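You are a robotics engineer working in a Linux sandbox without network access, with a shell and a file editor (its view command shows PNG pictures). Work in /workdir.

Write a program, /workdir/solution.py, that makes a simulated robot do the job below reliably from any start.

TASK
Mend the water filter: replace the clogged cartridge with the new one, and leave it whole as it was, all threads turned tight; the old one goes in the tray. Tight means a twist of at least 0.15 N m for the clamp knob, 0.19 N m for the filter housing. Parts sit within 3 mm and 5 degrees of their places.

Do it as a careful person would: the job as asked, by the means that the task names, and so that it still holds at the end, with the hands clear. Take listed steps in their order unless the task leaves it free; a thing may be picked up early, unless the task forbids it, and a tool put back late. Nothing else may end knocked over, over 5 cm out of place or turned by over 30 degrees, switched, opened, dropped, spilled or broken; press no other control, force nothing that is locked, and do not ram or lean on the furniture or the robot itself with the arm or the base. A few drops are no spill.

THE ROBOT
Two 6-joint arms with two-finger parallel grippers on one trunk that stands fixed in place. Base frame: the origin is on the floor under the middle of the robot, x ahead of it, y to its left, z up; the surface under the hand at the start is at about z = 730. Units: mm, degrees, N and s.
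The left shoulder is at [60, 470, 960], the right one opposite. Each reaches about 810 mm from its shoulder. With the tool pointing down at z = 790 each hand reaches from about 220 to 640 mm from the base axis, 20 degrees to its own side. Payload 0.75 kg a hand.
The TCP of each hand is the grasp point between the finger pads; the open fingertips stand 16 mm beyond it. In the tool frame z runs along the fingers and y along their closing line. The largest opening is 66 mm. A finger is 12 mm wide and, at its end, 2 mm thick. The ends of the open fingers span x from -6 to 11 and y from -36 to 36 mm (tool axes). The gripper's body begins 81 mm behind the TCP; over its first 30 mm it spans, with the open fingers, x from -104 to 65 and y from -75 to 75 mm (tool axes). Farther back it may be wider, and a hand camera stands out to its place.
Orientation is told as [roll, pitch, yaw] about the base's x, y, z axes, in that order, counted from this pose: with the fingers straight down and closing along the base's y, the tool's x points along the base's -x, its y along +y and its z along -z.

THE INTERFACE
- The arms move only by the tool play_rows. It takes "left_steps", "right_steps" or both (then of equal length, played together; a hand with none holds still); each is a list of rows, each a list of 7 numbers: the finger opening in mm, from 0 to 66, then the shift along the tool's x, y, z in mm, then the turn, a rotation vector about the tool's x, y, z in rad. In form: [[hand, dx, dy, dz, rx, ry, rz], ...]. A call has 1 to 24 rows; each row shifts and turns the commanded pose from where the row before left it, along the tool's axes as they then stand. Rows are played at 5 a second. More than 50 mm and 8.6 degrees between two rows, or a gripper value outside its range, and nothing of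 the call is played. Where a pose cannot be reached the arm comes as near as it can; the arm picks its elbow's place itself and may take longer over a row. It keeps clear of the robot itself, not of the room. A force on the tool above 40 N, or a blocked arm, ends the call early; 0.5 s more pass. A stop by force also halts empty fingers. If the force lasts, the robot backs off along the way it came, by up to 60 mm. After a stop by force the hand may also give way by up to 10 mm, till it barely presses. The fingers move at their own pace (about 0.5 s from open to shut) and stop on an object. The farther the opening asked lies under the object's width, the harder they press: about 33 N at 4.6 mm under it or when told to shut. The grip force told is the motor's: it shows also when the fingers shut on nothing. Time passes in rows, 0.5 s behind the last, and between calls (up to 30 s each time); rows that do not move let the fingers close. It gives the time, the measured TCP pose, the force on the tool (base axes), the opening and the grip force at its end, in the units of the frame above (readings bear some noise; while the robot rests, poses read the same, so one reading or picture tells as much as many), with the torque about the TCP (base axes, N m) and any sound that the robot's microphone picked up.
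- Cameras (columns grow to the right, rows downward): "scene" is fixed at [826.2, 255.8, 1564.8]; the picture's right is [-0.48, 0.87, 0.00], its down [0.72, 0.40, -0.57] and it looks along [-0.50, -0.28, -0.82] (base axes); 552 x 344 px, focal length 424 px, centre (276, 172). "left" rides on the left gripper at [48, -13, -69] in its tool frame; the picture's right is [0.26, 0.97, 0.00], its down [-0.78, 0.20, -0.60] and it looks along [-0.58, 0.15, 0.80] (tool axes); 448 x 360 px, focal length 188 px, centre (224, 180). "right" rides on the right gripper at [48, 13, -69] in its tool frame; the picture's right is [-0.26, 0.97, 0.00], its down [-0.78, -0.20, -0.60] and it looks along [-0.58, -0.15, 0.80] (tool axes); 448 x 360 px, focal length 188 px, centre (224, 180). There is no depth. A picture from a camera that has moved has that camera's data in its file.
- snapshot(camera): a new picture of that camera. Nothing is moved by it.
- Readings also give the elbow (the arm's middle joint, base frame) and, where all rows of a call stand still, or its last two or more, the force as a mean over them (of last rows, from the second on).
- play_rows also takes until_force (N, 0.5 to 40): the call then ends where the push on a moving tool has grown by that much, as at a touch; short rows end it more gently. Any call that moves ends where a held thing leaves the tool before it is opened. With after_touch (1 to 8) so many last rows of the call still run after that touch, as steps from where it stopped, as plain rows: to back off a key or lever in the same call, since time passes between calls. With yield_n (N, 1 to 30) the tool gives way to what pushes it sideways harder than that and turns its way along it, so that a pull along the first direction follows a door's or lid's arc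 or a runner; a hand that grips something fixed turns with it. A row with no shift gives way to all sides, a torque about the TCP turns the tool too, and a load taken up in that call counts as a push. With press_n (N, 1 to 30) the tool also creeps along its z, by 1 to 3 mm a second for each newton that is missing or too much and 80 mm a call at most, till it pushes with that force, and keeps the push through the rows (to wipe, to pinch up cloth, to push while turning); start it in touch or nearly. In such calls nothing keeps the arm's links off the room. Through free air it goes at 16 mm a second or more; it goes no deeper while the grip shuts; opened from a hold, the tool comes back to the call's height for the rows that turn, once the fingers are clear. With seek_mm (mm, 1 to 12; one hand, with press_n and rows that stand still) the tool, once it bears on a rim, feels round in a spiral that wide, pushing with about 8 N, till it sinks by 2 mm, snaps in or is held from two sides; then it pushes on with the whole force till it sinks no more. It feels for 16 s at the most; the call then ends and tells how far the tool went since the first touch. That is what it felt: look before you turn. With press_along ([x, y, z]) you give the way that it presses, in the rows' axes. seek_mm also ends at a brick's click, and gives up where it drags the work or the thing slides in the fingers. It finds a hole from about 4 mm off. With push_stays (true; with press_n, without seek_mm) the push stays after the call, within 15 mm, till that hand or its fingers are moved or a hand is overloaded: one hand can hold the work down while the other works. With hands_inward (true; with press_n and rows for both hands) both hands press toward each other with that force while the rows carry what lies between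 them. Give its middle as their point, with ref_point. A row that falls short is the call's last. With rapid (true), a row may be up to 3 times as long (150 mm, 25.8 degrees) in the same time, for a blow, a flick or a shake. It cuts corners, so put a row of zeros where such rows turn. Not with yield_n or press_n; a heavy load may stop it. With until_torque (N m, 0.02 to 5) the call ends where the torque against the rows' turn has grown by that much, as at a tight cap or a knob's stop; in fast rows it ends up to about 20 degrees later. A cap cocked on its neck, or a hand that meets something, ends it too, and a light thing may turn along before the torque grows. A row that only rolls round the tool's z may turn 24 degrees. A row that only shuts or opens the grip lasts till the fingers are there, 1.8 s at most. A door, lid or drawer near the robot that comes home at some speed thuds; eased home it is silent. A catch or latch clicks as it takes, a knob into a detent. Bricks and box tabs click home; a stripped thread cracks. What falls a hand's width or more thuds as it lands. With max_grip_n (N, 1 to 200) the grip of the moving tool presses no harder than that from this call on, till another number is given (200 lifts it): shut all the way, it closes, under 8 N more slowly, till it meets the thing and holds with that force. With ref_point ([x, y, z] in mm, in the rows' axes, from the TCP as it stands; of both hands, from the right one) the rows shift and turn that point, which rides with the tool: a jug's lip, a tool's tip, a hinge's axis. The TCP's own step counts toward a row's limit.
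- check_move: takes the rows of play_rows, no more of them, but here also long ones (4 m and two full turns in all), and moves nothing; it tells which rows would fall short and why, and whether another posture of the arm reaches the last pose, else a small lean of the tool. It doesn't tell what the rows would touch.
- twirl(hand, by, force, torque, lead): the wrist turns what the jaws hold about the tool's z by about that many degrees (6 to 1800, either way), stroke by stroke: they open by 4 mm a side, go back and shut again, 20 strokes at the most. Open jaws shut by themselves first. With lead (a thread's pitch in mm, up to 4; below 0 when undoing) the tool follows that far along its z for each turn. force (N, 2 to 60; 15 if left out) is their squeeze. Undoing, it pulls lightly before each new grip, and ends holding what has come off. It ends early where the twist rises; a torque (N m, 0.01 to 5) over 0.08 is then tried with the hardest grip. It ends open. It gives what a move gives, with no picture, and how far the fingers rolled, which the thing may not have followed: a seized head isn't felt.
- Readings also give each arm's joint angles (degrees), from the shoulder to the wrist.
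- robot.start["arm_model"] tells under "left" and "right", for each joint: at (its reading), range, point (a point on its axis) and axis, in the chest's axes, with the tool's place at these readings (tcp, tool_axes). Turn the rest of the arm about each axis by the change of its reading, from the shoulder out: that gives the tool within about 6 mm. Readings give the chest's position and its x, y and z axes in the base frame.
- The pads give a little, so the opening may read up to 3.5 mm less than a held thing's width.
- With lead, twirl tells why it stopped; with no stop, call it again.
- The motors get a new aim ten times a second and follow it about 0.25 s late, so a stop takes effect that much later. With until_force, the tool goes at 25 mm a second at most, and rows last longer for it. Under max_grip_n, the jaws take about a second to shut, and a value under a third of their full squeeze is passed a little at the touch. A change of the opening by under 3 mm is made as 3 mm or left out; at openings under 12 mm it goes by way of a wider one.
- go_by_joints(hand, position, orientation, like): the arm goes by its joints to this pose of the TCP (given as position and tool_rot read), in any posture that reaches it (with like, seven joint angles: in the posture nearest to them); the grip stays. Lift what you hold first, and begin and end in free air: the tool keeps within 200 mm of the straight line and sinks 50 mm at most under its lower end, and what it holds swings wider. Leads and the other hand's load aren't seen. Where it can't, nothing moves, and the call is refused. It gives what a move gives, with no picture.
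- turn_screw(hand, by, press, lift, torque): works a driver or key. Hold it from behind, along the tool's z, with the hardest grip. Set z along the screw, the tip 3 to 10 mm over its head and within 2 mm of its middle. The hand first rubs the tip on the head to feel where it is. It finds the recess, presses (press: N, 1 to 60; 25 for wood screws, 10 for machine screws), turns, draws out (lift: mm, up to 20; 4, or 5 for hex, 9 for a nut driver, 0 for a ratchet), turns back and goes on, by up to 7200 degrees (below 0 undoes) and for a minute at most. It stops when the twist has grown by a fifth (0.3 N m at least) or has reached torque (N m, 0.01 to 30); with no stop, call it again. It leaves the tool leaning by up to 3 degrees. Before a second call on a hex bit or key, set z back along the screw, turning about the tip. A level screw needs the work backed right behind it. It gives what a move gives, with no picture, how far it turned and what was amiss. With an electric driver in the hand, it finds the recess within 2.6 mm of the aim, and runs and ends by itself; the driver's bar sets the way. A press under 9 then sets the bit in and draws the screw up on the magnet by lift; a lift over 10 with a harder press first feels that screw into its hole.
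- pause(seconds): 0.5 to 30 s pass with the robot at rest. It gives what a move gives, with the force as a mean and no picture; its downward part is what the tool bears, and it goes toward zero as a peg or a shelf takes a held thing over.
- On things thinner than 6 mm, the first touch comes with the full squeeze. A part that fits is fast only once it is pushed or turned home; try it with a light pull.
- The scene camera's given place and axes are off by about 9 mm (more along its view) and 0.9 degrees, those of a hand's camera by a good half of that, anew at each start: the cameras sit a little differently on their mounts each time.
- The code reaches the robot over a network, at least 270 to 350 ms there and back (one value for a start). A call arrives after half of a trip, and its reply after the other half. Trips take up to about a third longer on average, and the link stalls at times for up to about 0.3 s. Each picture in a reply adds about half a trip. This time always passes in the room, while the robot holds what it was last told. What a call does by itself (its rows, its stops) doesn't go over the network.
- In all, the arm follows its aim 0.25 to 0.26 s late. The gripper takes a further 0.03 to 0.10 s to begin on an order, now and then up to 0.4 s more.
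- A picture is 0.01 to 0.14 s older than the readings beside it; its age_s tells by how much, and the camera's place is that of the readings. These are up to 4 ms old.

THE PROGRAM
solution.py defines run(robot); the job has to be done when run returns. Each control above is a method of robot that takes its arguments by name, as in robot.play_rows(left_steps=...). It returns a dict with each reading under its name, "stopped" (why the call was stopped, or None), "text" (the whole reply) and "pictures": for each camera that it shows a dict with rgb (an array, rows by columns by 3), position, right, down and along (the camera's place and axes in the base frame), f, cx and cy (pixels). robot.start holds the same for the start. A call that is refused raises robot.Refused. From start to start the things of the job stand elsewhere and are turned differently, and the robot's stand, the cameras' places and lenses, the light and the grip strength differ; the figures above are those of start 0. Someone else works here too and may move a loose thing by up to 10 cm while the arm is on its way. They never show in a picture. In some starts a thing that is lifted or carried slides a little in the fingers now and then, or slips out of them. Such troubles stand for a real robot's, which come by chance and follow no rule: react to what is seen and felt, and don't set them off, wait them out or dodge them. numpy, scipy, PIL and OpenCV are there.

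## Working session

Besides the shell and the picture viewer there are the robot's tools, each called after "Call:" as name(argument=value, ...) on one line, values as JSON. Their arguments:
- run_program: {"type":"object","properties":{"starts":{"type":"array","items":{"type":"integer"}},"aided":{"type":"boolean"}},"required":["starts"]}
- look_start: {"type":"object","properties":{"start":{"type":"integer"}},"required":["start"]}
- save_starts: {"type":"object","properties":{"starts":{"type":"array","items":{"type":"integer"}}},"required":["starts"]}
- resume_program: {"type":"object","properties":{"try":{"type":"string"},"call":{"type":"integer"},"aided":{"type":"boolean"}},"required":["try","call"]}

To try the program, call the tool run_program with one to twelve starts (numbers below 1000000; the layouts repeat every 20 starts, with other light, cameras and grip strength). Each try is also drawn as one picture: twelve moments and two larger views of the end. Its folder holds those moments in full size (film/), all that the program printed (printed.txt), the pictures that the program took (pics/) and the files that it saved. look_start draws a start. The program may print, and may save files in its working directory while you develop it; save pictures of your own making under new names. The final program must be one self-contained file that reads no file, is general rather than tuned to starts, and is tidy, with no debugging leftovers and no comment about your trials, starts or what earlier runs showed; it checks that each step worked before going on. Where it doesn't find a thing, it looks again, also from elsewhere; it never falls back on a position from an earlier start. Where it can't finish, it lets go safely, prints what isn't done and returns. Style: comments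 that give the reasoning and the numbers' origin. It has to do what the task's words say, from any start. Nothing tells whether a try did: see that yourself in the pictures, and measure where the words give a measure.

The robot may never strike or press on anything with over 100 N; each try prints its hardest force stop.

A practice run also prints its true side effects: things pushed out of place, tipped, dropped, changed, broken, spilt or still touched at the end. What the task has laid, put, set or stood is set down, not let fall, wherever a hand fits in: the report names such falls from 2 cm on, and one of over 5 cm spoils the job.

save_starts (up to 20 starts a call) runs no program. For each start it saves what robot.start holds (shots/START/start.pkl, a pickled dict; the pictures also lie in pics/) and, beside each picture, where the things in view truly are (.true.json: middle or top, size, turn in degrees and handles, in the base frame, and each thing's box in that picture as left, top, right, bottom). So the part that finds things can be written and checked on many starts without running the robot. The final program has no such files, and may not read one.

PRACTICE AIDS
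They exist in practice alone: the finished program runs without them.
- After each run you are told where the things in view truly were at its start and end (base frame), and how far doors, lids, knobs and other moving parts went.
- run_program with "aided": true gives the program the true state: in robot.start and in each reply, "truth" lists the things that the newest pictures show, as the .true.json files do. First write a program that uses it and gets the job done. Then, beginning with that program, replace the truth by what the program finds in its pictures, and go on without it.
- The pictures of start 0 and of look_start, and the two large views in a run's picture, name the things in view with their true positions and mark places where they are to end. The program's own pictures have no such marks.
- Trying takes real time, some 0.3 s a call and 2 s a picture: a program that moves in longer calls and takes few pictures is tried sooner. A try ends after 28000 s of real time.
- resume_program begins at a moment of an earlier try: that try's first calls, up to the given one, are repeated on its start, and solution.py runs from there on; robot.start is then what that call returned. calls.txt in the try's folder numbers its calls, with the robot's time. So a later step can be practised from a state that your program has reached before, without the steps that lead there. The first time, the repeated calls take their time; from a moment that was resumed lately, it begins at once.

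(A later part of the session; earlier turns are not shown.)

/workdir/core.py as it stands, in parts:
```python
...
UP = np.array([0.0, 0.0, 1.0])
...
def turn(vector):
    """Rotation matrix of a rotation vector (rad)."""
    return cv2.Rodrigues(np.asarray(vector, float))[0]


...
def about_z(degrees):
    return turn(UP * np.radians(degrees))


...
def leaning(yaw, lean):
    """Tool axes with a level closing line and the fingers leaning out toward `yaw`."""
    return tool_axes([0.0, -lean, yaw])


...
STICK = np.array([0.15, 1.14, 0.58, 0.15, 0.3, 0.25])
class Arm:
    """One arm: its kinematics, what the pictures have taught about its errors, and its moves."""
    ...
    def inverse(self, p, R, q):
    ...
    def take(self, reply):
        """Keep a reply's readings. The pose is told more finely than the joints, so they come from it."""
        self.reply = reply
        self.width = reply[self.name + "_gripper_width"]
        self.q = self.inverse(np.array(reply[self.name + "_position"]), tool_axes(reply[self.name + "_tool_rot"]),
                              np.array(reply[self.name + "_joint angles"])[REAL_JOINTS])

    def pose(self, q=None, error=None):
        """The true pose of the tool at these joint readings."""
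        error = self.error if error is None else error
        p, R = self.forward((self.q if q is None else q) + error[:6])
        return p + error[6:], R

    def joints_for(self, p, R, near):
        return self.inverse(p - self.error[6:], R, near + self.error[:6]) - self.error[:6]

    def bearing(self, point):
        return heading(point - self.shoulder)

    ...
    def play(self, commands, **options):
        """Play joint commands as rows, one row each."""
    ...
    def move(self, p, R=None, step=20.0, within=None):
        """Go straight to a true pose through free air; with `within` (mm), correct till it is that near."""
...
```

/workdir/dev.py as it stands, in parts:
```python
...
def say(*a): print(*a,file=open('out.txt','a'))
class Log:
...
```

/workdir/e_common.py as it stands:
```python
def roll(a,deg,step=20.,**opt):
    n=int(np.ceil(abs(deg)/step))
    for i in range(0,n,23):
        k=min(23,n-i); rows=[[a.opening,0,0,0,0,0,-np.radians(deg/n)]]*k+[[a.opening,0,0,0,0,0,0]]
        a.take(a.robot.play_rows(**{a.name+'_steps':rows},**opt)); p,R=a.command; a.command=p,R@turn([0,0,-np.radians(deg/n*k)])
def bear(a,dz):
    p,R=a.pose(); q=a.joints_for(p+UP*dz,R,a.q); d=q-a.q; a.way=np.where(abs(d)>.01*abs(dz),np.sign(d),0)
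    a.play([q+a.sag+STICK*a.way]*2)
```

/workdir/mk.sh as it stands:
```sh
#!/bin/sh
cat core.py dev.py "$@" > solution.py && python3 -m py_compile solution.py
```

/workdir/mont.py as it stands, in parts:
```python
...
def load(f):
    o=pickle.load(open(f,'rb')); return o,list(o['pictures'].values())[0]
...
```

Call:
run_program(starts=[5,4])

```text
start 5: the program ran to its end; ended at 230 s after 169 calls; force stops 0; side effects: none; picture: runs/010_start5/film.png
truly, at the start (base frame, mm): water filter base middle [483.0, -227.0, 828.0], turned -92.0 degrees; new cartridge middle [475.0, 20.0, 774.0], turned -90.0 degrees; seal plate middle [486.0, -150.0, 844.0], turned -92.0 degrees; carbon block middle [482.0, -250.0, 800.0], turned -92.0 degrees; seal plate middle [482.0, -250.0, 844.0], turned -92.0 degrees; filter housing middle [486.0, -150.0, 824.0], turned -92.0 degrees; filter housing middle [482.0, -250.0, 824.0], turned -92.0 degrees; clogged cartridge middle [486.0, -150.0, 800.0], turned -92.0 degrees; filter scrap top [498.0, 185.0, 734.0], turned -89.0 degrees; cartridge board middle [475.0, 20.0, 734.0], turned -90.0 degrees; tray middle [498.0, 185.0, 746.0], turned -89.0 degrees
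truly, at the end (base frame, mm): water filter base middle [483.0, -227.0, 828.0], turned -92.0 degrees; new cartridge middle [475.0, 20.0, 774.0], turned -90.0 degrees; carbon block middle [482.0, -250.0, 800.0], turned -92.0 degrees; seal plate middle [482.0, -250.0, 844.0], turned -92.0 degrees; filter housing middle [486.0, -150.0, 824.0], turned -92.0 degrees; filter housing middle [482.0, -250.0, 824.0], turned -92.0 degrees; clogged cartridge middle [486.0, -150.0, 800.0], turned -92.0 degrees; filter scrap top [498.0, 185.0, 734.0], turned -89.0 degrees; cartridge board middle [475.0, 20.0, 734.0], turned -90.0 degrees; tray middle [498.0, 185.0, 746.0], turned -89.0 degrees

start 4: the program ran to its end; ended at 221 s after 169 calls; force stops 0; side effects: none; picture: runs/010_start4/film.png
truly, at the start (base frame, mm): water filter base middle [490.0, -105.0, 828.0], turned -90.0 degrees; new cartridge middle [475.0, 120.0, 774.0], turned -90.0 degrees; seal plate middle [490.0, -28.0, 844.0], turned -90.0 degrees; carbon block middle [490.0, -128.0, 800.0], turned -90.0 degrees; seal plate middle [490.0, -128.0, 844.0], turned -90.0 degrees; filter housing middle [490.0, -28.0, 824.0], turned -90.0 degrees; filter housing middle [490.0, -128.0, 824.0], turned -90.0 degrees; clogged cartridge middle [490.0, -28.0, 800.0], turned -90.0 degrees; filter scrap top [500.0, 290.0, 734.0], turned -94.0 degrees; cartridge board middle [475.0, 120.0, 734.0], turned -90.0 degrees; tray middle [500.0, 290.0, 746.0], turned -94.0 degrees
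truly, at the end (base frame, mm): water filter base middle [490.0, -105.0, 828.0], turned -90.0 degrees; new cartridge middle [475.0, 120.0, 774.0], turned -90.0 degrees; seal plate middle [490.0, -28.0, 844.0], turned -90.0 degrees; carbon block middle [490.0, -128.0, 800.0], turned -90.0 degrees; seal plate middle [490.0, -128.0, 844.0], turned -90.0 degrees; filter housing middle [490.0, -28.0, 824.0], turned -90.0 degrees; filter housing middle [490.0, -128.0, 824.0], turned -90.0 degrees; clogged cartridge middle [490.0, -28.0, 800.0], turned -90.0 degrees; filter scrap top [500.0, 290.0, 734.0], turned -94.0 degrees; cartridge board middle [475.0, 120.0, 734.0], turned -90.0 degrees; tray middle [500.0, 290.0, 746.0], turned -94.0 degrees
```

```bash
cd /workdir; cat > an5.py <<'E'
import pickle,numpy as np,sys,glob
try:
    import matplotlib; matplotlib.use('Agg'); import matplotlib.pyplot as plt
except Exception as e: print('no mpl'); plt=None
for r in sorted(glob.glob('runs/*/rec.pkl'))[-2:]:
    rec=pickle.load(open(r,'rb')); print(r)
    for name,j in (('sh',1),('el',2),('wr',4),('wa',0),('fr',3)):
        L=[x for x in rec if x[0]==name or (name=='sh' and x[0] in('wait','roll','grip'))]; c0=L[0][2][j]
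        print(name,' '.join((x[0][0] if x[0]!=name else '')+'%.1f:%.2f'%(x[2][j]-c0,x[3][j]-c0)+('(%.0f)'%x[4][2] if j==1 else '') for x in L))
E
python3 an5.py
```

```text
no mpl
runs/010_start4/rec.pkl
sh 0.0:0.01(3) -0.3:-0.05(-3) -0.6:-0.02(2) -0.9:-0.03(2) -1.2:-0.07(-3) -1.5:-0.16(-3) w-1.5:-0.11(-1) r-1.5:-0.18(-2) g-1.5:-0.29(-2) -1.2:-0.28(2) -0.9:-0.35(0) -0.6:-0.31(3) -0.3:-0.29(-4) 0.0:-0.23(3) 0.3:-0.24(2) 0.6:-0.19(1) 0.9:0.68(-2) 1.2:0.69(1) 1.5:0.69(2) 1.8:1.59(-2) 2.1:1.63(2) w2.1:1.78(2) r2.1:2.05(-1) g2.1:2.06(1) 1.8:1.98(-3) 1.5:2.06(1) 1.2:2.12(-3) 0.9:2.08(2) 0.6:2.06(0) 0.3:2.11(-2) 0.0:2.00(-2) -0.3:1.89(-4) -0.6:1.39(1) -0.9:1.34(-4) -1.2:1.28(-2) -1.5:0.91(-1) w-1.5:0.77(-2) r-1.5:0.37(1) g-1.5:0.14(2) -1.2:0.14(-0) -0.9:0.15(-3) -0.6:0.04(-2) -0.3:0.17(3) 0.0:0.13(-3) 0.3:0.17(2) w0.3:0.23(2) r0.3:0.59(3) g0.3:0.54(2)
el 0.0:-0.65 -0.2:-0.05 -0.4:-0.09 -0.6:-0.72 -0.4:-0.81 -0.2:-0.73 0.0:-0.73 0.2:-0.44 0.4:-0.14 0.6:-0.08 0.8:0.34 1.0:0.30 1.2:0.74 1.0:0.87 0.8:0.36 0.6:0.32 0.4:0.22 0.2:0.12 0.0:-0.24 -0.2:-0.34 -0.4:-0.40 -0.6:-0.84 -0.4:-0.93 -0.2:-0.93 0.0:-0.57 0.2:-0.44
wr 0.0:0.56 -0.2:0.43 -0.4:0.08 -0.6:0.04 -0.4:0.07 -0.2:0.02 0.0:-0.06 0.2:-0.08 0.4:0.14 0.6:0.30 0.8:0.55 1.0:0.81 1.2:1.63 1.0:1.47 0.8:1.16 0.6:1.15 0.4:0.94 0.2:0.91 0.0:0.54 -0.2:0.02 -0.4:-0.03 -0.6:-0.08 -0.4:-0.06 -0.2:-0.27 0.0:0.55 0.2:0.56
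wa 0.0:0.01 -0.1:-0.03 -0.2:-0.06 -0.3:-0.14 -0.2:-0.16 -0.1:-0.15 0.0:-0.11 0.1:-0.05 0.2:-0.05 0.3:0.09 0.4:0.11 0.5:0.21 0.6:0.32 0.5:0.33 0.4:0.33 0.3:0.33 0.2:0.29 0.1:0.16 0.0:0.07 -0.1:-0.03 -0.2:-0.17 -0.3:-0.18 -0.2:-0.18 -0.1:-0.18 0.0:-0.18 0.1:-0.11
fr 0.0:0.24 -0.2:0.24 -0.4:0.04 -0.6:-0.16 -0.4:-0.16 -0.2:-0.16 0.0:0.14 0.2:0.14 0.4:0.44 0.6:0.64 0.8:0.64 1.0:0.84 1.2:1.13 1.0:1.13 0.8:0.94 0.6:0.94 0.4:0.64 0.2:0.44 0.0:0.24 -0.2:0.24 -0.4:0.04 -0.6:-0.16 -0.4:-0.16 -0.2:-0.16 0.0:-0.06 0.2:0.14
runs/010_start5/rec.pkl
sh 0.0:0.27(-2) -0.3:0.24(2) -0.6:0.24(-4) -0.9:0.26(2) -1.2:0.30(-3) -1.5:0.16(0) w-1.5:0.14(1) r-1.5:0.06(-1) g-1.5:-0.11(1) -1.2:0.05(-3) -0.9:0.01(1) -0.6:-0.03(-3) -0.3:-0.05(1) 0.0:-0.05(-2) 0.3:-0.06(2) 0.6:0.71(-3) 0.9:0.71(1) 1.2:1.47(-3) 1.5:1.52(3) 1.8:1.40(4) 2.1:1.86(1) w2.1:1.86(1) r2.1:2.27(2) g2.1:2.26(1) 1.8:2.28(1) 1.5:2.24(-2) 1.2:2.26(-2) 0.9:2.21(0) 0.6:2.22(-0) 0.3:2.22(-2) 0.0:2.14(-4) -0.3:2.13(0) -0.6:1.80(0) -0.9:1.27(-1) -1.2:1.24(-3) -1.5:0.90(-1) w-1.5:0.75(-0) r-1.5:0.50(-2) g-1.5:0.36(-0) -1.2:0.47(-2) -0.9:0.37(-2) -0.6:0.41(1) -0.3:0.35(-3) 0.0:0.29(1) 0.3:0.36(2) w0.3:0.38(2) r0.3:0.53(-1) g0.3:0.65(-2)
el 0.0:-0.59 -0.2:-0.90 -0.4:-1.12 -0.6:-1.28 -0.4:-1.37 -0.2:-1.00 0.0:-0.56 0.2:-0.73 0.4:-0.22 0.6:-0.27 0.8:-0.36 1.0:0.13 1.2:0.39 1.0:0.38 0.8:0.01 0.6:0.15 0.4:-0.27 0.2:-0.52 0.0:-0.71 -0.2:-1.01 -0.4:-0.88 -0.6:-1.09 -0.4:-1.05 -0.2:-1.11 0.0:-0.56 0.2:-0.38
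wr 0.0:0.50 -0.2:0.35 -0.4:0.06 -0.6:0.06 -0.4:0.11 -0.2:-0.10 0.0:0.01 0.2:0.60 0.4:0.62 0.6:0.96 0.8:0.96 1.0:1.21 1.2:1.39 1.0:1.39 0.8:1.05 0.6:1.06 0.4:0.98 0.2:1.01 0.0:0.82 -0.2:0.62 -0.4:0.36 -0.6:0.15 -0.4:0.18 -0.2:-0.00 0.0:0.09 0.2:0.02
wa 0.0:0.10 -0.1:0.09 -0.2:0.05 -0.3:-0.14 -0.2:-0.11 -0.1:-0.11 0.0:-0.11 0.1:-0.02 0.2:0.10 0.3:0.20 0.4:0.30 0.5:0.44 0.6:0.44 0.5:0.46 0.4:0.45 0.3:0.46 0.2:0.35 0.1:0.26 0.0:0.25 -0.1:-0.06 -0.2:-0.09 -0.3:-0.21 -0.2:-0.21 -0.1:-0.21 0.0:-0.21 0.1:0.04
fr 0.0:-0.01 -0.2:-0.01 -0.4:-0.21 -0.6:-0.51 -0.4:-0.51 -0.2:-0.21 -0.0:-0.21 0.2:-0.01 0.4:-0.01 0.6:0.19 0.8:0.79 1.0:0.79 1.2:0.89 1.0:0.89 0.8:0.89 0.6:0.59 0.4:0.59 0.2:0.29 0.0:-0.01 -0.2:-0.01 -0.4:-0.21 -0.6:-0.51 -0.4:-0.51 -0.2:-0.51 -0.0:-0.21 0.2:-0.21
```

```bash
cd /workdir
cat > e9.py <<'E'
def run(robot):
    log=Log(robot); r=Arm(log,'right'); log.arms=dict(right=r)
    c=np.array([400,-50,880.]); b=r.bearing(c); R=leaning(b,0); B=about_z(b).T
    r.move(c+UP*100,R); r.move(c,R); r.move(c+UP*50,R); say('sag',np.round(r.sag,2).tolist())
    def neutral(): r.way=np.zeros(6); r.play([r.q+r.sag]*1)
    for name,hop,step,ff,rest in (('ff20/5',20,5,1,1),('ff10/5',10,5,1,1),('ff10/2',10,2,1,1),('ff20/20',20,20,1,1),('no20/5',20,5,0,1),('half20/5',20,5,.5,1),('ff20/5r0',20,5,1,0)):
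        E=[];E2=[]
        for k in range(7):
            q1=r.joints_for(c+UP*hop,R,r.q); q0=r.joints_for(c,R,r.q); w=np.sign(q0-q1)*(abs(q0-q1)>.03)
            cm=[q1+r.sag-STICK*w*ff]*3+[r.joints_for(c+UP*z,R,r.q)+r.sag+STICK*w*ff for z in np.arange(hop-step,-.1,-step)]
            r.play(cm+cm[-1:]*rest); E.append(B@(r.pose()[0]-c)); neutral(); E2.append(B@(r.pose()[0]-c))
        say(name,'mean',np.mean(E,0),'sd',np.round(np.std(E,0),2).tolist(),'neutral shift',np.mean(np.array(E2)-E,0),np.round(np.std(np.array(E2)-E,0),2).tolist(),'dq',np.round(q0-q1,2).tolist())
    # vertical tracking in small steps
    for ff in (1,0):
        r.move(c+UP*40,R); r.move(c+UP*20,R,step=5); o=[]
        for z in np.arange(17,-10,-3):
            q=r.joints_for(c+UP*z,R,r.q); r.play([q+r.sag+STICK*w*ff]); o.append(np.round(B@(r.pose()[0]-c-UP*z),1).tolist())
        say('steps',ff,o)
E
./mk.sh e_common.py e9.py && echo ok
```

```text
ok
```

Call:
run_program(starts=[5,4], aided=true)

```text
start 5: the program crashed; ended at 11 s after 6 calls; force stops 1, the hardest at 46 N; side effects: none; picture: runs/011_start5/film.png
truly, at the start (base frame, mm): water filter base middle [483.0, -227.0, 828.0], turned -92.0 degrees; new cartridge middle [475.0, 20.0, 774.0], turned -90.0 degrees; seal plate middle [486.0, -150.0, 844.0], turned -92.0 degrees; carbon block middle [482.0, -250.0, 800.0], turned -92.0 degrees; seal plate middle [482.0, -250.0, 844.0], turned -92.0 degrees; filter housing middle [486.0, -150.0, 824.0], turned -92.0 degrees; filter housing middle [482.0, -250.0, 824.0], turned -92.0 degrees; clogged cartridge middle [486.0, -150.0, 800.0], turned -92.0 degrees; filter scrap top [498.0, 185.0, 734.0], turned -89.0 degrees; cartridge board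 middle [475.0, 20.0, 734.0], turned -90.0 degrees; tray middle [498.0, 185.0, 746.0], turned -89.0 degrees
truly, at the end (base frame, mm): water filter base middle [483.0, -227.0, 828.0], turned -92.0 degrees; new cartridge middle [475.0, 20.0, 774.0], turned -90.0 degrees; carbon block middle [482.0, -250.0, 800.0], turned -92.0 degrees; seal plate middle [482.0, -250.0, 844.0], turned -92.0 degrees; filter housing middle [486.0, -150.0, 824.0], turned -92.0 degrees; filter housing middle [482.0, -250.0, 824.0], turned -92.0 degrees; clogged cartridge middle [486.0, -150.0, 800.0], turned -92.0 degrees; filter scrap top [498.0, 185.0, 734.0], turned -89.0 degrees; cartridge board middle [475.0, 20.0, 734.0], turned -90.0 degrees; tray middle [498.0, 185.0, 746.0], turned -89.0 degrees
Traceback (most recent call last):
  File "solution.py", line 460, in run
    r.play(cm+cm[-1:]*rest); E.append(B@(r.pose()[0]-c)); neutral(); E2.append(B@(r.pose()[0]-c))
    ~~~~~~^^^^^^^^^^^^^^^^^
  File "solution.py", line 357, in play
    self.take(self.robot.play_rows(**{self.name + "_steps": rows}, **options))
              ~~~~~~~~~~~~~~~~~~~~^^^^^^^^^^^^^^^^^^^^^^^^^^^^^^^^^^^^^^^^^^^
  File "solution.py", line 410, in call
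    o=getattr(s.r,name)(**k); s.n+=1
Refused: row 1 steps farther than a row can; nothing moved

start 4: the program ran to its end; ended at 193 s after 123 calls; force stops 0; side effects: none; picture: runs/011_start4/film.png
truly, at the start (base frame, mm): water filter base middle [490.0, -105.0, 828.0], turned -90.0 degrees; new cartridge middle [475.0, 120.0, 774.0], turned -90.0 degrees; seal plate middle [490.0, -28.0, 844.0], turned -90.0 degrees; carbon block middle [490.0, -128.0, 800.0], turned -90.0 degrees; seal plate middle [490.0, -128.0, 844.0], turned -90.0 degrees; filter housing middle [490.0, -28.0, 824.0], turned -90.0 degrees; filter housing middle [490.0, -128.0, 824.0], turned -90.0 degrees; clogged cartridge middle [490.0, -28.0, 800.0], turned -90.0 degrees; filter scrap top [500.0, 290.0, 734.0], turned -94.0 degrees; cartridge board middle [475.0, 120.0, 734.0], turned -90.0 degrees; tray middle [500.0, 290.0, 746.0], turned -94.0 degrees
truly, at the end (base frame, mm): water filter base middle [490.0, -105.0, 828.0], turned -90.0 degrees; new cartridge middle [475.0, 120.0, 774.0], turned -90.0 degrees; seal plate middle [490.0, -28.0, 844.0], turned -90.0 degrees; carbon block middle [490.0, -128.0, 800.0], turned -90.0 degrees; seal plate middle [490.0, -128.0, 844.0], turned -90.0 degrees; filter housing middle [490.0, -28.0, 824.0], turned -90.0 degrees; filter housing middle [490.0, -128.0, 824.0], turned -90.0 degrees; clogged cartridge middle [490.0, -28.0, 800.0], turned -90.0 degrees; filter scrap top [500.0, 290.0, 734.0], turned -94.0 degrees; cartridge board middle [475.0, 120.0, 734.0], turned -90.0 degrees; tray middle [500.0, 290.0, 746.0], turned -94.0 degrees
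```

```bash
cd /workdir; for R in $(ls -d runs/* | tail -2); do sed 's/  */ /g' $R/out.txt; done
```

```text
sag [0.05, -1.34, 1.28, -0.07, -0.85, -0.03]
ff20/5 mean [-3.2 -0.5 -1. ] sd [0.44, 0.12, 0.34] neutral shift [-2. -0.4 -3.7] [0.72, 0.19, 1.49] dq [-0.0, 0.91, 2.22, -0.0, -3.13, 0.0]
ff10/5 mean [-3.2 -1.1 -1.5] sd [0.4, 0.45, 0.66] neutral shift [-2.1 -0.5 -3.5] [0.54, 0.12, 1.03] dq [-0.0, 0.48, 1.06, -0.0, -1.54, 0.0]
ff10/2 mean [-3.5 -1. -2.7] sd [0.68, 0.61, 1.17] neutral shift [-1.9 -0.5 -3.9] [0.87, 0.08, 1.87] dq [-0.0, 0.48, 1.06, -0.0, -1.54, 0.0]
ff20/20 mean [-2.9 -0.9 -1.8] sd [1.28, 0.56, 1.8] neutral shift [-1.6 -0.5 -2.6] [1.06, 0.28, 1.87] dq [-0.0, 0.91, 2.22, -0.0, -3.13, 0.0]
no20/5 mean [-2.1 -1.2 0.6] sd [0.86, 0.17, 1.37] neutral shift [-2.9 -0.3 -5.6] [0.92, 0.27, 1.88] dq [-0.0, 0.91, 2.22, -0.0, -3.13, 0.0]
half20/5 mean [-3.7 -1.5 -0.2] sd [0.83, 0.13, 2.13] neutral shift [-4.1 -0.4 -8. ] [0.78, 0.14, 1.43] dq [-0.0, 0.91, 2.22, -0.0, -3.13, 0.0]
ff20/5r0 mean [-5.6 -0.9 -3.2] sd [0.77, 0.43, 0.74] neutral shift [ -6.2 -0.5 -11.1] [0.65, 0.22, 1.3] dq [-0.0, 0.91, 2.22, -0.0, -3.13, 0.0]
steps 1 [[-2.6, -1.7, -1.2], [-1.9, -1.7, -0.1], [0.5, -1.7, 2.5], [0.5, -1.7, 2.9], [0.5, -1.7, 2.4], [0.4, -1.6, 2.1], [-0.2, -1.7, 1.3], [0.4, -2.0, 1.7], [-0.1, -1.8, 1.8]]
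steps 0 [[-0.1, -2.8, 4.2], [0.8, -2.9, 7.0], [2.1, -2.9, 9.8], [2.8, -2.7, 11.4], [3.0, -2.8, 13.4], [3.1, -2.9, 14.1], [3.9, -2.6, 14.3], [4.0, -2.8, 14.2], [3.2, -2.7, 13.3]]
sag [2.37, 1.46, 3.51, 0.16, -4.25, 1.42]
```

```bash
cd /workdir
cat > an6.py <<'E'
import sys,pickle,numpy as np
from core import *
np.set_printoptions(precision=2,suppress=True,linewidth=200)
class Rb: pass
def logs(r):
    f=open(r+'/log.pkl','rb'); L=[]
    while True:
        try: L.append(pickle.load(f))
        except EOFError: return L
if __name__=='__main__':
  r=sys.argv[1]; rb=Rb(); rb.start=pickle.load(open(r+'/start.pkl','rb')); a=Arm(rb,'right'); p,R=a.command; prev=a.q
  for n,name,k,o in logs(r):
    if 'right_steps' not in k: continue
    for row in k['right_steps']: p=p+R@row[1:4]; R=R@turn(row[4:])
    a.take(o); qc=a.inverse(p,R,a.q)
    if any(int(x.split('-')[0])<=n<=int(x.split('-')[1]) for x in sys.argv[2:]): print(n,len(k['right_steps']),'t%.1f'%o['clock'],'dq',(a.q-prev)[[0,1,2,4]],'e',(qc-a.q)[[0,1,2,4]],'F',o['right_contact_force'])
    prev=a.q
E
python3 an6.py runs/011_start4 1-9 58-64 74-79 88-93 100-114 | sed 's/  */ /g'
```

```text
1 12 t3.1 dq [ 0.6 33.35 -36.28 3.05] e [ 0.09 0.44 -0.17 -0.01] F [-8.8, -12.0, -3.5]
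2 6 t5.1 dq [ 0.14 1.03 17.06 -18.18] e [-0.09 0.3 0.91 -0.7 ] F [1.1, 0.9, 3.0]
3 4 t6.7 dq [-0.33 -1.26 -7.77 8.72] e [-0.06 -2.74 1.12 -0.77] F [-0.7, 0.4, -3.8]
4 8 t9.1 dq [ 0.13 0.21 9.16 -9.57] e [ 0.05 0.49 0.51 -0.5 ] F [1.7, 2.0, 1.8]
5 1 t10.1 dq [-0.03 -0. 0.44 -0.23] e [ 0.08 -1.34 0.85 -0.62] F [5.1, 7.1, 0.4]
6 8 t12.5 dq [ 0. -0.12 -0.11 0.03] e [ 0.07 0.62 0.19 -0.3 ] F [0.8, 2.2, 2.7]
7 1 t13.5 dq [-0.02 -0.03 0.44 -0.21] e [ 0.07 -1.31 0.84 -0.64] F [4.3, 5.9, -0.7]
8 8 t15.9 dq [ 0.03 0.09 -0.53 0.14] e [ 0.06 0.56 0.28 -0.23] F [1.6, 1.1, 3.1]
9 1 t16.9 dq [ 0.04 0.05 1.25 -0.69] e [ 0.01 -1.39 0.04 -0.16] F [6.5, 9.6, 0.2]
58 5 t95.8 dq [ 0.05 -0.14 0.71 -0.47] e [ 0.1 0.33 0.43 -0.26] F [1.0, 2.4, 3.8]
59 1 t96.8 dq [-0.01 -0.01 0.28 -0.07] e [ 0.06 -1.33 1. -0.79] F [4.7, 6.2, 0.6]
60 8 t99.2 dq [ 0. -0.01 -1.35 0.76] e [ 0.1 -0.78 0.92 -0.65] F [3.8, 4.6, 0.8]
61 1 t100.2 dq [ 0.02 -0.06 0.45 -0.2 ] e [ 0.03 -1.28 0.83 -0.66] F [2.9, 4.8, -0.6]
62 8 t102.6 dq [ 0.01 -0.07 0.4 -0.43] e [ 0.07 -0.66 0.07 -0.02] F [5.6, 5.8, 0.9]
63 1 t103.8 dq [ 0.01 0.11 0.71 -0.43] e [ 0.04 -1.45 0.57 -0.43] F [6.2, 6.9, 0.0]
64 8 t106.2 dq [ 0.03 -0.15 -0.3 0.14] e [ 0.04 -0.62 -0.35 0.26] F [4.9, 6.9, 0.6]
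74 8 t123.3 dq [ 0.01 -0.04 -0.27 0.12] e [ 0.19 0.19 -0.8 0.51] F [-0.5, 0.1, 1.1]
75 1 t124.3 dq [-0.01 0.05 0.89 -0.44] e [ 0.06 -1.39 0.39 -0.41] F [5.9, 7.3, -0.6]
76 8 t126.7 dq [ 0.03 -0.13 -1.56 1.1 ] e [ 0.17 0.27 -0.13 -0.15] F [2.2, 2.2, 2.9]
77 1 t127.8 dq [ 0.02 0.09 1.3 -0.79] e [ 0.03 -1.43 -0.02 -0.06] F [6.6, 8.6, -0.5]
78 8 t130.2 dq [ 0.02 -0.14 -0.4 -0.05] e [ 0.13 0.32 -1.02 0.7 ] F [1.6, 2.0, 1.6]
79 1 t131.2 dq [-0.01 0.08 1.39 -0.77] e [ 0.06 -1.42 -0.1 -0.09] F [5.9, 8.5, -0.3]
88 7 t147.1 dq [ 0.14 0.4 -1.92 1.12] e [ 0.01 0.92 -0.71 0.51] F [0.4, 0.3, 2.5]
89 1 t148.1 dq [-0.01 0.08 1.71 -0.89] e [ 0.06 -1.42 -0.43 0.04] F [7.5, 8.5, -0.8]
90 7 t150.3 dq [-0.03 -0. -1.43 1.14] e [ 0.05 0.84 -0.99 0.26] F [-3.5, -5.0, 1.4]
91 1 t151.3 dq [-0.04 0.06 2.09 -1.15] e [ 0.09 -1.4 -0.8 0.3 ] F [7.6, 9.5, -0.4]
92 7 t153.5 dq [-0.03 -0.04 -2.46 1. ] e [ 0.12 0.82 -0.62 0.41] F [1.3, 1.6, 2.1]
93 1 t154.5 dq [-0.1 0.02 1.82 -0.94] e [ 0.15 -1.36 -0.54 0.09] F [6.7, 9.9, 0.5]
100 7 t166.5 dq [-0.02 0.06 -2.35 1.09] e [ 0.15 1.28 -1.52 1.05] F [0.6, 1.5, 2.7]
101 1 t167.5 dq [ 0. 0.05 2.52 -1.67] e [ 0.05 -1.39 -1.24 0.82] F [7.4, 9.9, -0.4]
102 4 t169.1 dq [-0.04 -1.27 -8.29 8.86] e [ 0.34 0.95 -1.81 0.91] F [-7.1, -8.4, -1.6]
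103 5 t170.9 dq [ 0.03 0.4 1.55 -2.55] e [ 0.31 1.19 -1.28 0.57] F [0.6, -0.6, 2.7]
104 1 t171.9 dq [ 0. 1.08 -0. -0.18] e [ 0.16 1.21 -1.89 0.75] F [-7.0, -8.6, 0.9]
105 1 t173.0 dq [-0.03 0.26 -0.11 -0.15] e [ 0.19 1.07 -1.42 0.42] F [-4.4, -5.2, 0.4]
106 1 t174.0 dq [-0. 0.17 -0.23 -0.44] e [ 0.19 1.03 -0.85 0.39] F [1.3, 1.3, 3.1]
107 1 t175.0 dq [-0. 0.12 0.29 -0.41] e [ 0.19 1.05 -0.81 0.33] F [0.3, 0.9, 2.8]
108 1 t176.0 dq [-0. 0.16 0.38 -0.55] e [ 0.19 1.03 -0.87 0.41] F [1.2, 1.4, 2.2]
109 1 t177.0 dq [ 0.01 0.14 0.38 -0.52] e [ 0.18 1.04 -0.94 0.47] F [0.8, 1.0, 2.9]
110 1 t178.0 dq [-0.01 0.05 0.65 -0.7 ] e [ 0.19 1.14 -1.29 0.71] F [1.0, 0.8, 3.8]
111 1 t179.0 dq [-0.03 0.29 -0.02 -0.27] e [ 0.22 1.01 -0.97 0.53] F [1.7, 1.5, 3.4]
112 1 t180.0 dq [ 0.01 -0.05 0.65 -0.71] e [ 0.21 1.22 -1.34 0.79] F [0.7, 1.9, 2.7]
113 4 t181.6 dq [-0.09 -1.63 -6.07 7.49] e [ 0.45 -1.36 -2.01 1.39] F [1.8, 1.2, -3.2]
114 6 t183.6 dq [ 0.06 0.44 3.1 -2.74] e [ 0.4 1.23 -1.27 0.52] F [1.5, 2.6, 3.0]
```

```bash
cd /workdir; ls; wc -l core.py dev.py
```

```text
__pycache__
an1.py
an2.py
an3.py
an4.py
an5.py
an6.py
an7.py
core.py
dev.py
e1.py
e2.py
e3.py
e4.py
e5.py
e6.py
e7.py
e8.py
e9.py
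e_common.py
kin.py
lib0.py
mk.sh
mont.py
pics
runs
shots
solution.py
start0
tmp
vis0.py
  397 core.py
   44 dev.py
  441 total
```

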